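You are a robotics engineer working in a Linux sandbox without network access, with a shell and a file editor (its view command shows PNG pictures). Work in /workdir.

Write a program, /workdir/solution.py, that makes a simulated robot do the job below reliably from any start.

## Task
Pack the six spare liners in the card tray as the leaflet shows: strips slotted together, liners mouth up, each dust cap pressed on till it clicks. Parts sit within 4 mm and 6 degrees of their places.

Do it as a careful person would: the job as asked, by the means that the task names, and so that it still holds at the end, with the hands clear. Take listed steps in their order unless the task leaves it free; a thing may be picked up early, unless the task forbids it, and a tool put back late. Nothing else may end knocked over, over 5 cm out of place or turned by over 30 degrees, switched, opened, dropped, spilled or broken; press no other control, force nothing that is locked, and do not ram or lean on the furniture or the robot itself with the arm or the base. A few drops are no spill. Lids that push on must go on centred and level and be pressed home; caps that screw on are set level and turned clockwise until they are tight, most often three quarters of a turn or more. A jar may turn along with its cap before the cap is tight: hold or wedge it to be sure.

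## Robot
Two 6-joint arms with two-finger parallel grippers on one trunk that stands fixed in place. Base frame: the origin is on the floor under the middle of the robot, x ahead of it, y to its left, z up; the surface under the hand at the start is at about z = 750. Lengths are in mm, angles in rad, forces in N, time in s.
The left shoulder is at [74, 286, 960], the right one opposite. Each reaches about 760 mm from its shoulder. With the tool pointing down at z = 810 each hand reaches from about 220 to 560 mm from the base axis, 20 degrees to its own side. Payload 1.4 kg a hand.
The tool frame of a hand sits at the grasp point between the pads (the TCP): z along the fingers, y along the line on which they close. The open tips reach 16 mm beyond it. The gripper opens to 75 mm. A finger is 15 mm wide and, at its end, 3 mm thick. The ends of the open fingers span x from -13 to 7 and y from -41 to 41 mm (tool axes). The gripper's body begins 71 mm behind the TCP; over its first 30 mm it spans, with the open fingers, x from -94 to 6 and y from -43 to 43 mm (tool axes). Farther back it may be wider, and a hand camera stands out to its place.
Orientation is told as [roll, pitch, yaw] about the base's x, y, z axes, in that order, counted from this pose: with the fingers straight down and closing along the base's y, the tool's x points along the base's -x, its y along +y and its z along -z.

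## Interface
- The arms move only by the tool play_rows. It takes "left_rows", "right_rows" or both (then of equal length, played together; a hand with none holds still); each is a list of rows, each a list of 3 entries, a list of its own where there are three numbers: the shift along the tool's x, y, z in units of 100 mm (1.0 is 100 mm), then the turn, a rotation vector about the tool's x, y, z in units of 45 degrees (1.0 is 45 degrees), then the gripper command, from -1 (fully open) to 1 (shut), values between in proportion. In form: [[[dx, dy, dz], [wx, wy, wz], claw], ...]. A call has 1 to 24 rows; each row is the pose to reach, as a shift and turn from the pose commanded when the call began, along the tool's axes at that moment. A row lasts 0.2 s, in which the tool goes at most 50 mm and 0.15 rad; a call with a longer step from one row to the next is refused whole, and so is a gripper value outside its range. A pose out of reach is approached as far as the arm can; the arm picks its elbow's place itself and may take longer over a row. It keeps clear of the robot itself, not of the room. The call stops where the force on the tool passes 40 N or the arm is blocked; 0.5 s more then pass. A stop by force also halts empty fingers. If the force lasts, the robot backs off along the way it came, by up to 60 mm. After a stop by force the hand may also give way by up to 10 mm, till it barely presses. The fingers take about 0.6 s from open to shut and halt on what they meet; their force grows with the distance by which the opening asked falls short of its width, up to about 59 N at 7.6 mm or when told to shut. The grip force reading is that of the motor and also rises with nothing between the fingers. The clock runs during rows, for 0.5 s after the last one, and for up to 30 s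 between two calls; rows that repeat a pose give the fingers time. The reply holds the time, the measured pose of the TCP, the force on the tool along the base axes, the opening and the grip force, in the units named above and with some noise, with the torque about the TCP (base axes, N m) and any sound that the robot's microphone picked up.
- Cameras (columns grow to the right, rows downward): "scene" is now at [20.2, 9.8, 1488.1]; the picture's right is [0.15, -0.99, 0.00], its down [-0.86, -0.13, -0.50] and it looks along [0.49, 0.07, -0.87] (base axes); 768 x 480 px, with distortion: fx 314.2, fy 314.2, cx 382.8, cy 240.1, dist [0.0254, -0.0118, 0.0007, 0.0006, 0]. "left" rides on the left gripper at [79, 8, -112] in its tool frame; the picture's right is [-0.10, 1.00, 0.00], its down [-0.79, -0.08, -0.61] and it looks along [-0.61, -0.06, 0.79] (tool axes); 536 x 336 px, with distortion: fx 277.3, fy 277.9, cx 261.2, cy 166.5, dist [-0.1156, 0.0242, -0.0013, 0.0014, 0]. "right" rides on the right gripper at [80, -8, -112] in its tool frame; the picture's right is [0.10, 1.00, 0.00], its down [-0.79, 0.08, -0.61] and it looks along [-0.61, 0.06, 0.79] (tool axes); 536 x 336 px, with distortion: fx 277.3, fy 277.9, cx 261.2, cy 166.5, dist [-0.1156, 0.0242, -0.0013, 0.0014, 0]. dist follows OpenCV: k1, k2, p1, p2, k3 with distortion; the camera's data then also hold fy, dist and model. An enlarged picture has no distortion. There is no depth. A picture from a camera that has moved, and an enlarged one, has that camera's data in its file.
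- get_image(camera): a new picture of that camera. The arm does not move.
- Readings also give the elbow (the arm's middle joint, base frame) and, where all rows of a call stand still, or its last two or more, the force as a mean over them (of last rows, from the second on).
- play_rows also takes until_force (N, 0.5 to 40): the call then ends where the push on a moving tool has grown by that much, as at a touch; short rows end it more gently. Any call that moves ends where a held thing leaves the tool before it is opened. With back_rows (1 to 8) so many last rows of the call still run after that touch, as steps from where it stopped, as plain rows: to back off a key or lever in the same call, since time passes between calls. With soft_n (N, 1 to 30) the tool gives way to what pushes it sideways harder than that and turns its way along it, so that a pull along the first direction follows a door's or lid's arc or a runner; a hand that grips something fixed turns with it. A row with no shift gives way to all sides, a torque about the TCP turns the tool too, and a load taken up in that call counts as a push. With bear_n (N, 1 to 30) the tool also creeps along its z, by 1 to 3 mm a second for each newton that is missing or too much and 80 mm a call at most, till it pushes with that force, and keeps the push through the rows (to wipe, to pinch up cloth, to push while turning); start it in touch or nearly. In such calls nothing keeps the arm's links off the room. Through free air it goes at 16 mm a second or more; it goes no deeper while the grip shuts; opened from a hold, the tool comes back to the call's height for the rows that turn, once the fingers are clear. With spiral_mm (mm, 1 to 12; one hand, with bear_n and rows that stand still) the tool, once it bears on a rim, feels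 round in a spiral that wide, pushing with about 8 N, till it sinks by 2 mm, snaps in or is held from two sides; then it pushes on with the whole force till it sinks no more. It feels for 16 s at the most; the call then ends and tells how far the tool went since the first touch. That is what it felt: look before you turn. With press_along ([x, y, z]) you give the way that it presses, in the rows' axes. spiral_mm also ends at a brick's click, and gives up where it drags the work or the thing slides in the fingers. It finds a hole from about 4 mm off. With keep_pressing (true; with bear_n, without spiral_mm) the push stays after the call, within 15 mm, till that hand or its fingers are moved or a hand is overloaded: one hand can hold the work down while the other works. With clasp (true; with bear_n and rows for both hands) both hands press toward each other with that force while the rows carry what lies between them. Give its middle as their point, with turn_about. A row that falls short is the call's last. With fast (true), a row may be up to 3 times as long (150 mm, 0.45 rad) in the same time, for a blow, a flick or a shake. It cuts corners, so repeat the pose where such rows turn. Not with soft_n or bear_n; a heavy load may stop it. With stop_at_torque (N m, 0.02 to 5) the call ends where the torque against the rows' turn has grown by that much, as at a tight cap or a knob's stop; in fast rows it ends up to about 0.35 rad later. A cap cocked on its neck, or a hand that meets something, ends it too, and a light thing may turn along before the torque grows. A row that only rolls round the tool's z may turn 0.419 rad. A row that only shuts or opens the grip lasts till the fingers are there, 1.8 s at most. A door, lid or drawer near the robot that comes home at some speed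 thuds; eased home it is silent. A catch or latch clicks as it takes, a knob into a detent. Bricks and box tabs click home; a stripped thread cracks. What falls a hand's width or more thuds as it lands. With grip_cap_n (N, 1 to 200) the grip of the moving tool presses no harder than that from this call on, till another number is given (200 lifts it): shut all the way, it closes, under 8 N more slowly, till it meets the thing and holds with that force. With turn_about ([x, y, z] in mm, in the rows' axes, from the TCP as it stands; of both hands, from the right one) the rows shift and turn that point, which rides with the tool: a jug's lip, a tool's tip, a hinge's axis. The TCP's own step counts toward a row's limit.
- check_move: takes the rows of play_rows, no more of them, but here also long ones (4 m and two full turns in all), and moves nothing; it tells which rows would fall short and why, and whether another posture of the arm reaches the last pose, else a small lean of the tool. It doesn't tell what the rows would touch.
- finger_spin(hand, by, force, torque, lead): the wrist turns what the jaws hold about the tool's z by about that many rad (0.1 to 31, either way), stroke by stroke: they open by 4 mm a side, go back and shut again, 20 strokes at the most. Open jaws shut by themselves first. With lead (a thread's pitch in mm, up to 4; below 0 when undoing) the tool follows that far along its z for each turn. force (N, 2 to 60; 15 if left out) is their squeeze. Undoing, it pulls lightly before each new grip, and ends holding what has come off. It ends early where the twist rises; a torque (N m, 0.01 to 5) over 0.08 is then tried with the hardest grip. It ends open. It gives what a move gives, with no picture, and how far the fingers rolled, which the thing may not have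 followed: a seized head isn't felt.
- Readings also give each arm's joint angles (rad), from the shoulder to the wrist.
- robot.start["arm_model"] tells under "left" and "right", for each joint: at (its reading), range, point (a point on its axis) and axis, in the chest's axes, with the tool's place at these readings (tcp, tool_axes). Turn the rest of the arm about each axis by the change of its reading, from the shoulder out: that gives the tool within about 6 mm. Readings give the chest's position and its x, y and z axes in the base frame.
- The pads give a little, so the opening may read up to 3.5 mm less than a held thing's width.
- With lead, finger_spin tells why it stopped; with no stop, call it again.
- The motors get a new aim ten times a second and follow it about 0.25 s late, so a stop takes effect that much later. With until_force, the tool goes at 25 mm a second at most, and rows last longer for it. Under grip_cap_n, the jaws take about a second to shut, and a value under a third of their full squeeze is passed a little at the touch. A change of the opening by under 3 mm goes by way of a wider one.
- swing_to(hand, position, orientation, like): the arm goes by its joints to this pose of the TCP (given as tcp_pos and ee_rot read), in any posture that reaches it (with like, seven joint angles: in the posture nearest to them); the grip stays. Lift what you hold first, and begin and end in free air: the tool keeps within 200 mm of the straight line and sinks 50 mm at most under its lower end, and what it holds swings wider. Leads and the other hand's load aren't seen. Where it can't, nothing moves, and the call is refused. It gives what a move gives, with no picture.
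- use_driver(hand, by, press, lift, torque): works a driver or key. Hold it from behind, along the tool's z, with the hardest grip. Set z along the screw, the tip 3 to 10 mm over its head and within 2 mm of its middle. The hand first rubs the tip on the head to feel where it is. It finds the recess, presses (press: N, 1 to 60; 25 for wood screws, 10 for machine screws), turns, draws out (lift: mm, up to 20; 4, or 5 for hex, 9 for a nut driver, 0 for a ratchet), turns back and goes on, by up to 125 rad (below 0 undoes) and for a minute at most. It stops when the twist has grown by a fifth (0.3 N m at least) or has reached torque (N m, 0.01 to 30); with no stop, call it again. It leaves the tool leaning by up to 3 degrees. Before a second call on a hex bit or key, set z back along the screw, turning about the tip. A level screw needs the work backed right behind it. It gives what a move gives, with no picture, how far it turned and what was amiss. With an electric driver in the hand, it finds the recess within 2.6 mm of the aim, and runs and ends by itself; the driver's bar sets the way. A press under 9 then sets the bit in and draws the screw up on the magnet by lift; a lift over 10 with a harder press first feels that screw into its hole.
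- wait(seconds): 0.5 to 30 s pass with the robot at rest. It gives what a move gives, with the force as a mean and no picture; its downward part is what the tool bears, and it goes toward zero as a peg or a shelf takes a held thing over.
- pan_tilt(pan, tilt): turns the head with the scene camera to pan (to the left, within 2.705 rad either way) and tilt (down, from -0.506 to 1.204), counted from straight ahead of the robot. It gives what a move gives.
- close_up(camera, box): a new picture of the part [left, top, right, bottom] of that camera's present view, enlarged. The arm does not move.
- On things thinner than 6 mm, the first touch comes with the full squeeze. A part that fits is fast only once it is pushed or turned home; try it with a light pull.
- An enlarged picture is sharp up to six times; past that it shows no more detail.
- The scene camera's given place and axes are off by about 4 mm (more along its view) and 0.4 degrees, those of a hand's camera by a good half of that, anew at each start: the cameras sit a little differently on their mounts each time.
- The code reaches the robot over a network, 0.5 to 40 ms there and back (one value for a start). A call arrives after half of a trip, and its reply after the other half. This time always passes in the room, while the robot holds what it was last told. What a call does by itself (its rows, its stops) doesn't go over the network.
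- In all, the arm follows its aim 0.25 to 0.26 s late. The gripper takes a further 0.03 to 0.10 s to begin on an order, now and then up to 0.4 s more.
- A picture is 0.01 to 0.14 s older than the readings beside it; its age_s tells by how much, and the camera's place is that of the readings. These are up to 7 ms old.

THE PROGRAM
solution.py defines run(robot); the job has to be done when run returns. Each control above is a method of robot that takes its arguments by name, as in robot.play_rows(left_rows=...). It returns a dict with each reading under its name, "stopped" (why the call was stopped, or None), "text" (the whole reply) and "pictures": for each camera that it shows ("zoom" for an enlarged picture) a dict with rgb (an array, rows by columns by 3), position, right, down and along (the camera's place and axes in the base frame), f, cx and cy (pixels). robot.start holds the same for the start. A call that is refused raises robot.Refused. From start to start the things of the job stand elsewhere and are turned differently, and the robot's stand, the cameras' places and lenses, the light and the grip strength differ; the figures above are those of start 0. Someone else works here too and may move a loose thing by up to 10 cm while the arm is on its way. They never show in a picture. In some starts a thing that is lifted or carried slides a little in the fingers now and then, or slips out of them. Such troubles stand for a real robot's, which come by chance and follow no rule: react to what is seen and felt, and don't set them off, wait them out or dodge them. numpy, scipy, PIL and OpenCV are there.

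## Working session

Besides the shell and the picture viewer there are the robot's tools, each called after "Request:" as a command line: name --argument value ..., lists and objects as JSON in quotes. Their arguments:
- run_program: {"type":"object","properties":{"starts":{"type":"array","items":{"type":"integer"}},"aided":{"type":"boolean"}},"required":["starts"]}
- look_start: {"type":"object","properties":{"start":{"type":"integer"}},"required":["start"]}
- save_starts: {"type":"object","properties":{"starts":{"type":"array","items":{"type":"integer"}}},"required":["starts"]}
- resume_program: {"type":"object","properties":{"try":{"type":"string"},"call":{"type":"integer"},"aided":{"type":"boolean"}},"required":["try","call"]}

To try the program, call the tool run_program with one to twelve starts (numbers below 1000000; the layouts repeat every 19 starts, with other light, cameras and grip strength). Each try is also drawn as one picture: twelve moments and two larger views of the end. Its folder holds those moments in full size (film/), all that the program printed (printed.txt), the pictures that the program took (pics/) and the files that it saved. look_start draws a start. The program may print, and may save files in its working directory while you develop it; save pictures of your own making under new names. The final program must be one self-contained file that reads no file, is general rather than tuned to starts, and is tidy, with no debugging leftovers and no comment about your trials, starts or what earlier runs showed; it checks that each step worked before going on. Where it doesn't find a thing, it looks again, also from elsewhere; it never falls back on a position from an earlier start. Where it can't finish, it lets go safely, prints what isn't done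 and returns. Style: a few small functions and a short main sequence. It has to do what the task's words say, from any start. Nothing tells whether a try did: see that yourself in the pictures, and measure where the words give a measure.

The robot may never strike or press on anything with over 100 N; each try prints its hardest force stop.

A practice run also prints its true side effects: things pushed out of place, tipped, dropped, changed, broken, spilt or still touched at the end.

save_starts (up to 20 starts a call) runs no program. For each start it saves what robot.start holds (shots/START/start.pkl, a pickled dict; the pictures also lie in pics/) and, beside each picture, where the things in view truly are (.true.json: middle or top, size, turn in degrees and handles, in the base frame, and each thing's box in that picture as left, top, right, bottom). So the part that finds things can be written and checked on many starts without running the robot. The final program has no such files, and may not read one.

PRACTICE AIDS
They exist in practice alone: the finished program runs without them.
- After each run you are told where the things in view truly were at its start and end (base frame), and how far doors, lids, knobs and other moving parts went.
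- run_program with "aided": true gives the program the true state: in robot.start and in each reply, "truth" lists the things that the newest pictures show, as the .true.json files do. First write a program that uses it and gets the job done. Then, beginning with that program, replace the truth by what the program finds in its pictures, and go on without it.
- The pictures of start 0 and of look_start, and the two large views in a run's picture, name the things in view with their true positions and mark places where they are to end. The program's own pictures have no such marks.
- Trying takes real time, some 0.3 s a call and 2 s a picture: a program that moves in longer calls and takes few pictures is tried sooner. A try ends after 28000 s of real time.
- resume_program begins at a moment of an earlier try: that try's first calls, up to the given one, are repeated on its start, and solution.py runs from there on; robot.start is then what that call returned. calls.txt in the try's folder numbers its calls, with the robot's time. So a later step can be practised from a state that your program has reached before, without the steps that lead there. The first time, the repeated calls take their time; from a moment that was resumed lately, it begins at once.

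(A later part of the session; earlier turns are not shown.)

```bash
cd /workdir && ls runs | tail -20; ls runs/022_start3 runs/023_start3 | head -40; cat exp_strip.py; cat solution.py
```

```text
015_start8
016_start8
017_start8
018_start8
019_start14
019_start3
020_start3
021_start3
022_start3
023_start3
024_start19
024_start20
024_start21
024_start22
024_start23
024_start24
024_start25
024_start26
024_start27
024_start28
runs/022_start3:
calls.txt
film
film.png
k
liners.pkl
log.txt
pics
plays.pkl
printed.txt
solution.py

runs/023_start3:
calls.txt
film
film.png
k
log.txt
pics
plays.pkl
printed.txt
solution.py
import sys; sys.path.insert(0,'/workdir')
from harness import *
def run(robot):
    st_=os.getcwd().split('_')[-1]
    k=load_state(f'/workdir/runs/012_{st_}/above.pkl',robot); a=k['arms']['right']; c=k['c']; tray=k['tray']; rel=inverse(tray.pose)@c.place
    near=np.sign(carry(c.holding,(84,0,-124))[0]); rng=np.random.default_rng(0)
    for trial in range(8):
        v=a.look(); h=Thing('long strip',v.tool@a.held.pose)
        g=Fit(v,h,transfer(spread(2,1.5,2,.4,1,.4),c.holding)); h.pose=g.pose; a.held.pose=inverse(v.tool)@g.pose; G=inverse(a.held.pose)
        f=Fit(v,tray,a.doubt(v,tray.pose)*2+spread(4,4,0,0,0,2),[h]); log(trial,'held',st(c.holding@a.held.pose),round(g.support,2),'tray',st(inverse(tray.pose)@f.pose),round(f.support,2))
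        D=f.pose@rel@shift(0,0,51)
        def ends(tag):
            E=carry(inverse(D)@a.pose@a.held.pose,[[near*97,0,0],[-near*97,0,0]])-[[near*97,0,0],[-near*97,0,0]]; log('   ',tag,E.ravel(),a.force)
        def poses(y1,z1,y2,z2,x=0):
            y1,z1,y2,z2,x=np.broadcast_arrays(y1,z1,y2,z2,x)
            return D@shift(near*(x+ex),(y1+y2)/2,(z1+z2)/2)@turn(Z,near*(y1-y2)/194)@turn(Y,near*(z2-z1)/194)@G
        off=rng.uniform(-1,1,2); amp=(4,6)[trial%2]; tiltmm=12; ex=(1,3,-1,4.5)[trial//2]
        P=poses(off[0],4,off[1],4+tiltmm); a.line_to(P,8); a.settle(P); ends('hover')
        t=np.arange(1,25)/24; w=amp*np.sin(4*np.pi*t)
        z=np.interp(t,[0,.3,1],[3,-2,-8])
        a.drive(a.reach(poses(off[0]+w,z,off[1]+w,z+tiltmm)),True); ends(f'p1 {amp} {ex}')
        a.drive(a.reach(poses(off[0],-8-4*t,off[1]+w,z,np.interp(t,[0,.2,1],[0,6,7]))),True); ends('p2')
        a.line_to(poses(0,-22,0,-22,6),4,True); ends('down')
        r=scene_zoom(robot,origin(D),170); log('   ',brief(r['truth'],'long'),brief(r['truth'],'tray'))
        a.line_to(poses(0,30,0,30),8)
import sys; sys.path.insert(0,'/workdir')
from harness import *
def run(robot):
    cell=Cell(robot)
    for a in cell.arms: a.follow([np.r_[a.joints[0],a.parked[1:]],a.parked])
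    robot.pan_tilt(pan=0.12,tilt=0.95)
    r=robot.get_image(camera='scene'); p=r['pictures']['scene']; head=View(p,camera_pose(p))
    px=np.clip(head.project([(200,680,BENCH),(280,680,BENCH+125),(820,680,BENCH+125),(190,-560,BENCH),(800,-450,BENCH)]),0,[768,480])
    lo,hi=px.min(0),px.max(0); size=np.array([1.6,1])*max((hi-lo)/[3*1.6,2])*1.06
    tiles=[robot.close_up(camera='scene',box=[u,v,u+size[0],v+size[1]])['pictures']['zoom'] for u in np.linspace(lo[0],hi[0]-size[0],3) for v in (lo[1],hi[1]-size[1])]
    m=mosaic(tiles); pickle.dump((m,camera_pose(p),r['truth']),open('survey.pkl','wb')); log(lo,hi,size,m['f'],m['rgb'].shape)
```

View /workdir/start0/pics/000_scene.png

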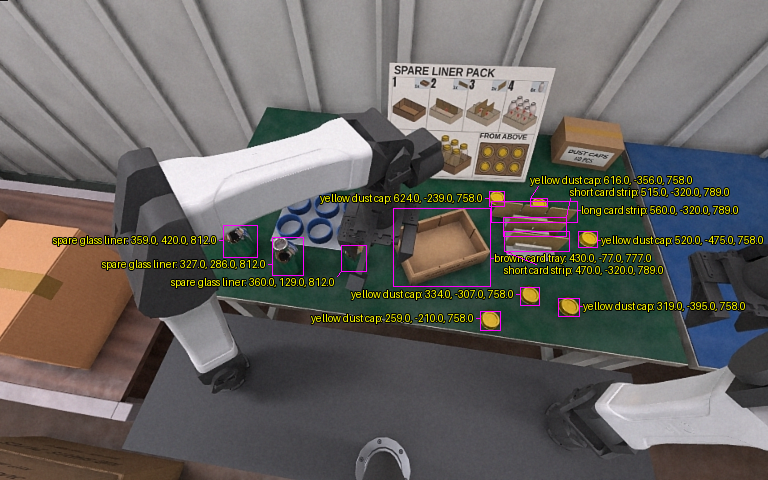

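```bash
cd /workdir && cat runs/019_start3/solution.py; echo ------; cat runs/022_start3/solution.py; echo -----; cat runs/023_start3/solution.py; echo ----; cut -c1-170 runs/019_start3/log.txt | grep -v cal | head -70
```

```text
import sys; sys.path.insert(0,'/workdir')
from harness import *
def run(robot):
    cell=setup(robot,(1,)); arm=cell.arms[1]
    for n,(kind,place) in enumerate(STRIP_PLACES):
        save_state(f's{n}',cell)
        s=[t for t in cell.loose if t.kind==kind][0]
        plan=plan_carry(arm,s,strip_grips(s),cell.tray.pose@place@BOTH_WAYS,0,95,cell.things(but=s)); note('PLAN',kind,plan.cost,origin(plan.holding),plan.holding[:3,2])
        place=inverse(cell.tray.pose)@plan.place; arm.grip(75)
        pick_up(cell,plan)
        if carry(plan.holding,X)[0]<origin(plan.holding)[0]: place=place@BOTH_WAYS[1]; arm.held.pose=arm.held.pose@BOTH_WAYS[1]
        for trial in range(3):
            inspect_strip(cell,arm,place); note('est',carry(arm.load.pose,Z*33)); truth(cell,kind.split()[0],'tray')
            cell.travel(arm,arm.reach(cell.tray.pose@place@shift(0,0,85)@inverse(arm.held.pose)))
            ok=find_grooves(cell,arm,place); note('RESULT',ok)
            if ok:
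                for z in (20,-6):
                    D=cell.see_tray(arm)@place; arm.line_to(D@shift(0,0,z)@inverse(arm.held.pose),4,True); note('down',np.array(st(inverse(D)@arm.load.pose)),arm.force)
            truth(cell,kind.split()[0],'tray')
            if ok and trial: break
            arm.line_to(cell.tray.pose@place@shift(0,0,90)@inverse(arm.held.pose),6,True)
        arm.grip(20); arm.held=None; arm.line_to(arm.pose@shift(0,0,-60)); cell.packed.append(Thing(kind,place))
------
import sys; sys.path.insert(0,'/workdir')
from harness import *
SPINS=np.arange(-180,180,15)*DEG
def grips_at(h,d):
    spin,pitch=grid(SPINS,np.arange(-60,1,5)*DEG)
    return Grips(shift(0,0,h)@turn(Z,spin)@turn(Y,pitch)@DOWN@shift(0,0,-d),(pitch+.3)**2)
def run(robot):
    cell,_=load_state('/workdir/runs/019_start3/s2.pkl',robot); L,R=cell.arms
    R.read(robot.start); R.lead*=0; R.opening=20
    cell.loose=[t for t in cell.loose if 'strip' not in t.kind]; cell.packed=[Thing(k,p) for k,p in STRIP_PLACES]
    cell.see_tray(R); R.grip(75); cell.park(R); head_tray(cell); cell.calibrate(L)
    cells=[shift(x*65,y*32.5,3) for x in (-1,0,1) for y in (-1,1)]
    cells.sort(key=lambda c:-length(origin(cell.tray.pose@c)-L.base))
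    liners=sorted([t for t in cell.loose if t.kind=='liner'],key=lambda t:-length(origin(t.pose)-L.base))
    arm=L
    def tl(p):
        r=scene_zoom(robot,p); T=[t for t in r['truth'] if 'glass' in t['name']]; t=min(T,key=lambda t:length(t['centre']-p)); return t['centre']-p,t['tilt']
    for n,(c,t,(h,d,F)) in enumerate(zip(cells,liners,[(80,6,25),(80,6,200),(80,6,25),(80,6,200),(80,6,25),(80,6,25)])):
        HANDLING['liner']=(75,63 if h<100 else 45,60,40)
        plan=plan_carry(arm,t,grips_at(h,d),cell.tray.pose@c@turn(Z,SPINS),0,90,cell.things(but=t))
        if not plan: note('NOPLAN',n); continue
        note('PLAN',n,h,F,origin(t.pose),plan.cost,plan.holding[:3,2]); place=inverse(cell.tray.pose)@plan.place
        arm.opening=75
        cell.travel(arm,arm.reach(t.pose@plan.closing@shift(0,0,-60))); head_tray(cell)
        v=arm.look(t.corners(5)); f=Fit(v,t,arm.doubt(v,t.pose)+spread(3,3,.5,.1,.1,.1)); note('lip',v,f,t)
        pose=t.pose; grasp=pose@plan.closing
        arm.line_to(grasp@shift(0,0,-10),10); arm.line_to(grasp,3); arm.settle(grasp,2)
        r=arm.grip(0,F); note('grip',arm.width,r['left_finger_force'],extra(r))
        arm.held=Thing('liner',inverse(plan.holding)); cell.loose.remove(t)
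        arm.line_to(shift(0,0,45)@grasp,10); note('lift',arm.width,*tl(carry(arm.load.pose,62.5*Z)),arm.force)
        P=cell.tray.pose@place
        cell.travel(arm,arm.reach(shift(0,0,90)@P@plan.holding))
        keep('held',arm.look(arm.load.corners(3)),[arm.load])
        arm.line_to(shift(0,0,72)@P@plan.holding,6); arm.settle(shift(0,0,72)@P@plan.holding,2)
        note('over',arm.width,*tl(carry(arm.load.pose,62.5*Z)))
        r=arm.line_to(shift(0,0,-2)@P@plan.holding,6,True); note('down',origin(arm.load.pose-P),arm.force,extra(r))
        arm.grip(HANDLING['liner'][1]); arm.held=None; arm.line_to(arm.pose@shift(0,0,-60),10); cell.packed.append(Thing('liner',c))
    cell.park(L); head_tray(cell); truth(cell,'glass','tray'); save_state('liners',cell)
-----
import sys; sys.path.insert(0,'/workdir')
from harness import *
SPINS=np.arange(-180,180,15)*DEG
def grips_at(h,d):
    spin,pitch=grid(SPINS,np.arange(-50,11,5)*DEG)
    return Grips(shift(0,0,h)@turn(Z,spin)@turn(Y,pitch)@DOWN@shift(0,0,-d),(pitch+.0)**2)
K=np.array([80,80,80,10,10,10.])*1000
def run(robot):
    cell,_=load_state('/workdir/runs/022_start3/liners.pkl',robot); L,R=cell.arms
    caps=sorted([t for t in cell.loose if t.kind=='cap'],key=lambda t:length(origin(t.pose)-R.base))
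    liners=sorted([t for t in cell.packed if t.kind=='liner'],key=lambda t:length(origin(cell.tray.pose@t.pose)-R.base))
    arm=R
    def tl(p,name):
        r=scene_zoom(robot,p,130); z=r['pictures']['zoom']; keep('z',View(z,camera_pose(z))); T=[t for t in r['truth'] if name in t['name']]; t=min(T,key=lambda t:length(t['centre']-p)); return np.array(t['centre']),t['tilt']
    for n,(t,lin) in enumerate(list(zip(caps,liners))[:4]):
        seat=cell.tray.pose@lin.pose@shift(0,0,118)
        plan=plan_carry(arm,t,grips_at(9.5,11),seat@turn(Z,SPINS),0,40,cell.things(but=t))
        if not plan: note('NOPLAN',n); continue
        note('PLAN',n,origin(t.pose),plan.cost,plan.holding[:3,2])
        arm.opening=66
        cell.travel(arm,arm.reach(t.pose@plan.closing@shift(0,0,-45)))
        v=arm.look(t.corners(15)); f=Fit(v,t,arm.doubt(v,t.pose)+spread(3,3,.5,.1,.1,.1)); note('cap',v,f,t)
        grasp=f.pose@plan.closing
        arm.line_to(grasp@shift(0,0,-10),10); arm.line_to(grasp,3); arm.settle(grasp,1.5)
        r=arm.grip(0,30); note('grip',arm.width,r['right_finger_force'],extra(r))
        arm.held=Thing('cap',inverse(plan.holding)); cell.loose.remove(t)
        arm.line_to(shift(0,0,35)@grasp,10)
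        cell.travel(arm,arm.reach(shift(0,0,30)@plan.place@plan.holding))
        liner=Thing('liner',plan.place@shift(0,0,-118))
        v=arm.look(np.vstack([arm.load.corners(5),Thing('cap',plan.place).corners(8)]))
        f=Fit(v,arm.load,spread(3,1,3,1,4,.1)); note('held',v,f,arm.load); arm.held.pose=inverse(arm.pose)@f.pose
        g=Fit(v,liner,arm.doubt(v,liner.pose)+spread(3,3,.5,.1,.1,.1),[arm.load]); note('lip',v,g,liner,[arm.load])
        c,ct=tl(carry(f.pose,7.5*Z),'yellow'); l,lt=tl(carry(g.pose,62*Z),'glass'); note('seen',carry(f.pose,7.5*Z)-carry(g.pose,125*Z),'true',c-l-62.5*Z,ct,lt,tilt(f.pose)/DEG)
        top=g.pose@shift(0,0,125); grip=inverse(arm.held.pose)
        def show(tag,r): note(tag,np.array(st(inverse(top)@arm.load.pose)),arm.force,arm.width,extra(r))
        arm.line_to(top@shift(0,0,6)@grip,4); arm.settle(top@shift(0,0,5)@grip,1.2)
        show('touch',arm.line_to(top@shift(0,0,-8)@grip,2,True)); note('true',*tl(origin(top),'yellow'))
        if n%2==0:
            lead=arm.lead.copy(); q=arm.joints
            for F in (5,10,15,20,25,30):
                want=q+lead+arm.slopes(origin(arm.held.pose)).T@(-F*Z)/K
                r=arm.play(np.linspace(arm.joints+arm.lead,want,6)[1:]); show(f'F{F}',r)
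                if 'click' in r['text'] or r['stopped']: break
        else:
            for F in (5,12,20,28):
                r=arm.play(np.tile(arm.joints+arm.lead,(15,1)),bear_n=F,press_along=(-arm.pose[2,:3]).tolist()); show(f'B{F}',r)
                if 'click' in r['text'] or r['stopped']: break
        note('true',*tl(origin(top),'yellow'))
        if n%2==0: show('relax',arm.play(np.linspace(arm.joints+arm.lead,arm.joints,8)[1:]))
        else: arm.lead*=0; show('still',arm.play(np.tile(arm.joints,(3,1))))
        show('open',arm.grip(50)); arm.held=None; arm.line_to(shift(0,0,40)@arm.pose,10); note('lead',arm.lead/DEG,*tl(origin(top),'yellow')); cell.packed.append(Thing('cap',lin.pose@shift(0,0,115)))
    cell.park(R); truth(cell,'yellow','tray')
----
STATE s0 71.9
PLAN long strip 0.42 [0.0 0.0 59.0] [-0.4 0.0 -0.9]
  [008_see] [0.6 -2.3 -0.8 -0.5 -0.1 0.0] 0.83 115
gripped 1.90 [-1.2 -0.0 -1.1 -0.0 0.0 -0.0] 0.00 57.20
lifted 1.90 [-1.0 -0.7 -6.1] [0.9 -0.6 -0.9]
  [009_tray] [-0.2 -1.1 -0.2 -0.5 -0.0 0.1] 0.98 221
  [010_far_tray] [0.1 1.7 0.6 1.0 0.2 -0.0] 0.94 220
  [011_far_strip] [-1.7 -0.4 -0.1 1.2 0.2 -0.1] 0.98 190
found [-2.3 0.5 -1.0 -0.3 0.0 -0.1]
  [012_near_strip] [-2.3 0.4 -0.9 -0.0 0.0 -0.1] 0.96 68
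est [447.6 36.7 883.0]
  [013_truth] [([447 36 883] -89 1)] [([446 33 777] -89 0)]
  [014_tray] [0.8 1.8 1.4 -0.5 0.0 -0.1] 0.95 246
ends [0, 0] 0.58 [-3.6 -3.4] [30.8 29.3]
  [015_tray] [0.3 0.1 1.3 -0.5 0.1 -0.1] 0.95 257
ends [0, 0] 0.89 [-0.3 -0.8] [5.5 13.5]
  [016_tray] [1.2 -1.3 0.9 -0.6 0.1 -0.2] 0.96 268
ends [1, 0] 0.65 [0.3 -0.5] [-5.1 3.5]
  [017_tray] [2.2 -1.4 1.0 -0.6 0.1 0.5] 0.96 268
ends [1, 1] 0.13 [-0.5 0.4] [-17.4 -8.5]
RESULT True
  [018_tray] [0.0 -0.0 1.0 -0.6 0.1 0.0] 0.96 268
down [-0.1 -0.9 21.1 -0.4 0.5 -0.1] [-2.8 -2.8 0.1]
  [019_tray] [-0.5 -0.9 0.8 -0.6 0.1 -0.1] 0.97 270
down [-0.4 0.6 0.5 0.0 0.1 -0.1] [1.3 0.6 4.3]
  [020_truth] [([445 28 787] -89 0)] [([445 28 777] -89 0)]
  [021_tray] [1.0 -0.2 1.6 -0.4 0.0 0.0] 0.98 236
  [022_far_tray] [0.3 1.2 0.6 1.0 0.2 -0.1] 0.97 223
  [023_far_strip] [0.4 -0.9 -0.2 1.2 0.1 -0.1] 0.98 189
found [-0.1 0.3 0.8 -0.2 0.0 -0.0]
  [024_near_strip] [-0.1 0.0 0.8 -0.0 0.0 0.0] 0.92 65
est [443.8 29.3 880.6]
  [025_truth] [([443 29 879] -89 1)] [([444 28 777] -89 0)]
  [026_tray] [-0.4 0.4 1.6 -0.4 0.0 0.0] 0.96 249
ends [0, 0] 0.48 [-3.4 -3.4] [30.8 30.0]
  [027_tray] [1.7 1.2 0.8 -0.4 0.1 -0.2] 0.96 246
ends [0, 0] -0.39 [1.2 0.4] [10.8 18.0]
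  [028_tray] [-0.8 -1.1 0.6 -0.5 0.1 0.1] 0.96 264
ends [1, 0] 3.51 [3.0 4.4] [0.8 9.3]
  [029_tray] [-0.6 0.2 1.0 -0.5 0.2 0.2] 0.96 262
ends [2, 0] 3.71 [2.8 2.9] [0.2 8.0]
  [030_tray] [0.2 -0.2 0.4 -0.5 0.0 0.2] 0.96 266
ends [3, 0] 3.73 [2.2 5.1] [0.1 7.3]
  [031_tray] [0.9 2.2 0.4 -0.6 0.1 0.6] 0.97 268
ends [4, 0] 5.33 [1.1 5.3] [-0.1 5.1]
RESULT False
  [032_truth] [([445 22 840] -89 2)] [([448 26 777] -87 0)]
  [033_tray] [0.3 1.0 0.5 -0.4 0.0 0.7] 0.97 224
  [034_far_tray] [0.6 1.6 0.6 1.0 0.0 -0.1] 0.97 226
  [035_far_strip] [1.0 -0.7 0.1 1.3 -0.0 -0.1] 0.99 190
found [0.4 0.2 -0.1 -0.1 -0.0 0.0]
  [036_near_strip] [0.4 0.0 -0.0 0.1 -0.0 0.0] 0.94 67
est [448.2 27.2 883.1]
  [037_truth] [([447 27 883] -88 1)] [([448 26 777] -87 0)]
  [038_tray] [-0.5 0.1 0.4 -0.6 0.0 0.0] 0.97 242
ends [0, 0] 0.38 [-0.6 -0.4] [36.2 35.9]
  [039_tray] [1.7 1.4 0.9 -0.6 0.2 -0.3] 0.97 264
ends [0, 0] 1.35 [-1.7 -2.9] [5.3 12.3]
  [040_tray] [2.2 -2.2 -0.2 -0.7 -0.0 -0.6] 0.96 266
ends [1, 0] 0.84 [-0.4 -1.5] [-5.2 2.9]
  [041_tray] [3.8 -1.2 0.6 -0.7 0.1 0.5] 0.97 272
ends [1, 1] 0.20 [-0.5 0.4] [-19.1 -10.6]
RESULT True
  [042_tray] [0.0 0.0 0.6 -0.7 0.1 0.0] 0.97 272
down [0.8 -1.1 20.5 -0.2 0.1 0.0] [-2.0 -1.4 -0.1]
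  [043_tray] [-0.2 -0.8 0.6 -0.6 0.1 -0.0] 0.97 268
down [1.0 -0.6 1.1 -0.1 0.2 -0.2] [2.3 0.9 5.3]
  [044_truth] [([445 17 787] -87 0)] [([446 18 777] -87 0)]
STATE s1 198.2
PLAN short strip 0.76 [30.0 0.0 59.0] [-0.3 0.0 -0.9]
```

```bash
cd /workdir && grep -E "^(PLAN|ends|RESULT|down|gripped|lifted)" runs/019_start3/log.txt | tail -n +25 | cut -c1-110; echo; grep -E "^(PLAN|ends|RESULT|gripped|lifted)" runs/019_start14/log.txt | cut -c1-110
```

```text
PLAN short strip 0.76 [30.0 0.0 59.0] [-0.3 0.0 -0.9]
gripped 1.90 [-1.0 -0.0 -0.6 0.0 0.0 -0.0] -0.00 56.50
lifted 1.90 [-0.8 0.0 -5.5] [-0.1 0.6 -0.6]
ends [0, 0] 2.29 [-1.0 -1.5] [31.9 32.2]
ends [0, 0] -0.31 [0.0 1.0] [4.7 13.9]
ends [1, 0] -0.48 [-2.5 -1.8] [-7.7 2.3]
RESULT False
ends [0, 0] -0.42 [-1.1 -0.7] [31.7 33.2]
ends [0, 0] 1.12 [1.3 2.0] [4.9 14.7]
ends [1, 0] 0.58 [0.5 0.7] [-5.0 5.4]
ends [1, 1] 0.03 [-0.1 0.0] [-16.7 -5.7]
RESULT True
down [-1.2 1.7 19.8 0.4 0.5 -0.2] [-3.9 -1.7 -0.7]
down [-0.0 0.0 2.2 -0.1 0.0 0.2] [1.3 1.3 7.6]
PLAN short strip 0.87 [-30.0 0.0 59.0] [-0.5 0.0 -0.9]
gripped 1.90 [1.3 -0.0 1.8 0.0 0.0 0.0] -0.00 57.20
lifted 1.90 [-0.3 0.3 -3.3] [0.3 0.1 -1.3]
ends [0, 0] 0.77 [-1.2 -0.1] [33.5 33.4]
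ends [0, 0] 1.10 [1.8 1.5] [4.0 13.5]
ends [1, 0] -0.07 [0.6 0.9] [-4.2 6.4]
ends [1, 1] -0.58 [0.4 1.3] [-13.0 -2.0]
ends [1, 2] -0.99 [0.8 -0.1] [-17.6 -6.9]
RESULT True
down [-2.1 0.8 21.0 0.3 0.9 -0.2] [-3.0 -1.5 -1.0]
down [-0.9 0.4 1.3 0.0 0.4 -0.1] [-0.5 -0.1 4.3]
ends [0, 0] -1.24 [-0.8 0.6] [33.4 33.1]
ends [0, 0] 1.38 [1.0 0.9] [4.1 13.1]
ends [1, 0] -0.26 [0.8 2.2] [-4.8 5.7]
ends [1, 1] -1.08 [0.4 0.7] [-15.8 -4.2]
RESULT True
down [-0.9 1.6 20.5 0.4 0.5 -0.1] [-4.7 -5.3 -2.1]
down [0.1 0.9 0.6 0.2 0.2 -0.1] [2.0 1.9 6.0]

PLAN long strip 2.43 [0.0 0.0 61.8] [-0.6 0.0 -0.8]
gripped 5.40 [0.8 -0.0 -1.4 0.0 0.0 -0.0] 0.14 2.50
lifted 2.70 [-8.5 -4.9 -12.8] [8.6 -0.1 -0.6]
lifted 2.70 [-8.2 -2.7 -7.4] [-2.2 -0.4 -1.1]
ends [0, 0] -1.07 [-3.0 -2.1] [31.5 30.7]
ends [0, 0] 2.94 [2.7 2.8] [1.3 8.1]
ends [1, 0] 3.04 [3.6 1.8] [1.1 8.6]
ends [2, 0] 3.20 [3.8 0.2] [0.9 7.2]
ends [3, 0] 3.52 [4.7 4.1] [0.7 7.3]
ends [4, 0] 3.98 [6.1 4.0] [0.3 6.3]
RESULT False
ends [0, 0] -2.89 [0.3 -0.2] [31.4 30.0]
ends [0, 0] 3.50 [2.0 2.5] [1.2 8.0]
ends [1, 0] 3.53 [2.3 3.4] [0.9 8.8]
ends [2, 0] 3.76 [4.8 1.2] [0.7 8.2]
ends [3, 0] 3.82 [5.4 3.5] [0.2 7.5]
ends [4, 0] 4.17 [6.6 2.1] [-0.3 8.2]
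RESULT False
ends [0, 0] -3.97 [-1.4 -1.5] [31.4 31.9]
ends [0, 0] 4.36 [1.9 2.0] [1.2 7.3]
ends [1, 0] 4.85 [1.1 1.1] [0.6 7.4]
ends [2, 0] 4.60 [2.5 -1.1] [0.3 7.1]
ends [3, 0] 4.28 [2.9 2.3] [-0.0 6.9]
ends [4, 0] 3.83 [3.5 -0.2] [-0.4 7.3]
RESULT False
PLAN short strip 0.77 [30.0 0.0 59.0] [-0.3 0.0 -0.9]
gripped 1.80 [-0.4 0.0 -1.8 -0.0 -0.0 -0.0] -0.00 56.70
lifted 1.80 [0.4 0.2 -5.3] [-0.2 -0.1 -1.5]
ends [0, 0] 0.01 [2.2 2.6] [33.9 32.6]
ends [0, 0] -1.26 [-1.6 -2.0] [14.6 24.2]
ends [0, 0] -1.37 [-1.0 -1.3] [13.8 24.9]
ends [1, 0] -1.38 [-0.8 0.1] [12.9 25.2]
ends [2, 0] -1.23 [-0.4 0.2] [12.9 25.4]
ends [3, 0] -1.18 [-0.2 0.3] [12.6 25.3]
ends [4, 0] -1.27 [0.3 0.8] [12.6 25.2]
RESULT False
ends [0, 0] -3.55 [2.7 3.0] [37.1 36.6]
ends [0, 0] 0.28 [-0.4 -0.7] [12.6 23.0]
ends [1, 0] -0.24 [2.3 1.4] [11.5 22.9]
ends [2, 0] -0.61 [2.7 1.4] [11.2 23.2]
ends [3, 0] -0.50 [2.6 1.8] [11.1 23.1]
ends [4, 0] -0.55 [1.6 2.3] [10.9 23.3]
RESULT False
ends [0, 0] 0.61 [-1.9 -1.9] [30.4 29.0]
ends [0, 0] -0.88 [-1.8 -2.3] [13.8 22.7]
ends [1, 0] -0.71 [0.2 0.4] [12.6 22.8]
ends [2, 0] -0.81 [2.7 2.6] [11.9 22.3]
ends [3, 0] -0.77 [4.9 4.4] [11.3 21.9]
ends [4, 0] 0.68 [6.0 7.2] [4.9 15.0]
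RESULT False
PLAN short strip 1.34 [30.0 0.0 59.0] [-0.7 0.0 -0.7]
gripped 1.80 [-2.3 -0.0 -1.0 0.0 -0.0 -0.0] -0.00 56.80
lifted 1.80 [0.0 -0.8 -6.8] [-4.1 0.0 -1.1]
```

```bash
cd /workdir && cut -c1-150 runs/023_start3/log.txt | grep -vE "^(B|F[123][05]|still|open|grip)" ; ls runs/023_start3/k/*.pkl runs/022_start3/k/*held.pkl | xargs -n1 basename | tr '\n' ' '; grep -E "^(over|down)" runs/022_start3/log.txt | cut -c1-100
```

```text
PLAN 0 [316.0 -307.0 750.0] 0.00 [-0.0 0.0 -1.0]
  [001_cap] [2.4 -1.1 2.3 0.1 -0.1 -0.0] 0.81 71
  [002_held] [0.3 1.4 3.8 0.3 -0.2 -0.0] 0.75 48
  [003_lip] [1.3 1.7 0.6 -0.0 -0.1 -0.0] 0.87 27
seen [1.2 1.0 34.3] true [2.0 -1.0 30.5] 1 0 0.50
touch [-0.8 -0.9 -5.7 -0.0 0.1 0.0] [-0.8 -0.1 3.9] 37.90 heard: snap
true [412.0 -62.0 877.0] 1
F5 [-0.4 -0.2 -6.5 0.2 0.0 0.0] [-0.4 -0.1 8.2] 37.90 
true [413.0 -62.0 876.0] 1
relax [-1.6 -1.2 -5.8 -0.3 0.1 -0.5] [3.1 1.0 4.4] 37.90 
lead [0.1 -0.7 -0.4 0.4 -0.1 -0.1] [414.0 -61.0 877.0] 0
PLAN 1 [333.0 -240.0 750.0] 0.04 [0.2 0.1 -1.0]
  [009_cap] [-1.8 0.7 4.5 0.0 0.0 -0.0] 0.97 85
  [010_held] [-0.3 0.0 0.6 0.4 -4.8 -0.0] 0.81 52
  [011_lip] [-0.8 -1.1 -0.9 -0.2 0.1 0.0] 0.00 0
seen [1.8 0.4 32.6] true [-2.0 2.0 27.5] 1 0 4.76
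touch [0.8 0.8 5.6 0.5 -0.3 -0.2] [0.1 1.8 8.0] 37.90 
true [410.0 5.0 888.0] 4
true [421.0 5.0 887.0] 2
lead [0.2 -0.7 -0.4 0.4 -0.4 0.4] [416.0 -60.0 877.0] 0
PLAN 2 [307.0 -124.0 750.0] 0.07 [0.2 0.2 -1.0]
  [017_cap] [3.2 1.5 3.7 0.3 -0.3 -0.1] 0.70 62
  [018_held] [-2.7 -3.2 3.1 1.6 0.9 -0.0] 0.76 51
  [019_lip] [8.1 11.8 2.3 0.6 -0.4 0.0] 0.00 0
seen [-13.1 -10.8 31.6] true [11.0 28.0 31.5] 2 0 1.66
touch [-1.6 -2.1 -10.6 -0.5 0.4 -0.0] [1.8 0.0 1.3] 38.40 
true [484.0 -51.0 875.0] 0
F5 [-5.7 -6.0 -25.0 -1.9 1.8 0.0] [-1.2 -0.2 2.2] 38.20 
true [487.0 -54.0 825.0] 9
relax [-0.1 -4.3 -62.7 -1.3 3.4 -0.7] [-2.1 -1.6 1.4] 38.20 
lead [0.2 -0.7 -0.4 0.4 0.1 0.0] [410.0 6.0 835.0] 146
PLAN 3 [267.0 -46.0 750.0] 0.16 [-0.2 0.3 -0.9]
  [025_cap] [-0.3 3.1 5.3 0.5 0.3 -0.0] 0.67 58
  [026_held] [0.5 0.0 3.8 0.2 1.0 0.0] 0.95 60
  [027_lip] [8.3 -13.4 -2.6 -0.2 -0.1 0.0] 0.38 27
seen [10.8 10.6 36.6] true [36.0 36.0 28.5] 1 11 1.19
touch [1.4 -0.7 -6.1 0.1 0.0 -0.1] [-0.4 0.8 -0.8] 38.60 
true [399.0 60.0 873.0] 1
true [424.0 14.0 828.0] 180
lead [0.0 -0.7 -0.4 0.4 -0.1 0.1] [431.0 13.0 828.0] 179
  [033_truth] [([446 166 758] 64 180) ([447 -374 758] 19 0) ([431 13 828] -76 179) ([596 -76 758] -49 0) ([607 -31 758] -62 0) ([398 -90 878] -164 7)]
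012_held.pkl 015_held.pkl 018_held.pkl 021_held.pkl 024_held.pkl 027_held.pkl 001_cap.pkl 002_held.pkl 003_lip.pkl 004_z.pkl 005_z.pkl 006_z.pkl 007_z.pkl 008_z.pkl 009_cap.pkl 010_held.pkl 011_lip.pkl 012_z.pkl 013_z.pkl 014_z.pkl 015_z.pkl 016_z.pkl 017_cap.pkl 018_held.pkl 019_lip.pkl 020_z.pkl 021_z.pkl 022_z.pkl 023_z.pkl 024_z.pkl 025_cap.pkl 026_held.pkl 027_lip.pkl 028_z.pkl 029_z.pkl 030_z.pkl 031_z.pkl 032_z.pkl 033_truth.pkl over 56.40 [3.2 -0.2 -1.7] 2
down [1.7 -2.3 3.7] [-0.7 0.2 2.4] 
over 55.40 [0.7 0.3 1.5] 0
down [1.0 -1.3 0.6] [0.9 -1.1 0.8] 
over 56.20 [-3.3 1.4 -2.4] 1
down [3.8 -4.4 3.4] [0.3 -0.3 4.9] 
over 55.70 [7.4 -5.2 1.4] 0
down [-2.9 2.3 -0.1] [-0.8 0.2 5.0] 
over 56.40 [2.3 -2.1 3.3] 0
down [-0.5 -1.4 -1.3] [-0.4 1.0 1.1] 
over 55.20 [-1.8 3.7 2.0] 1
down [1.2 -2.1 -0.6] [0.2 0.4 1.4] 
```

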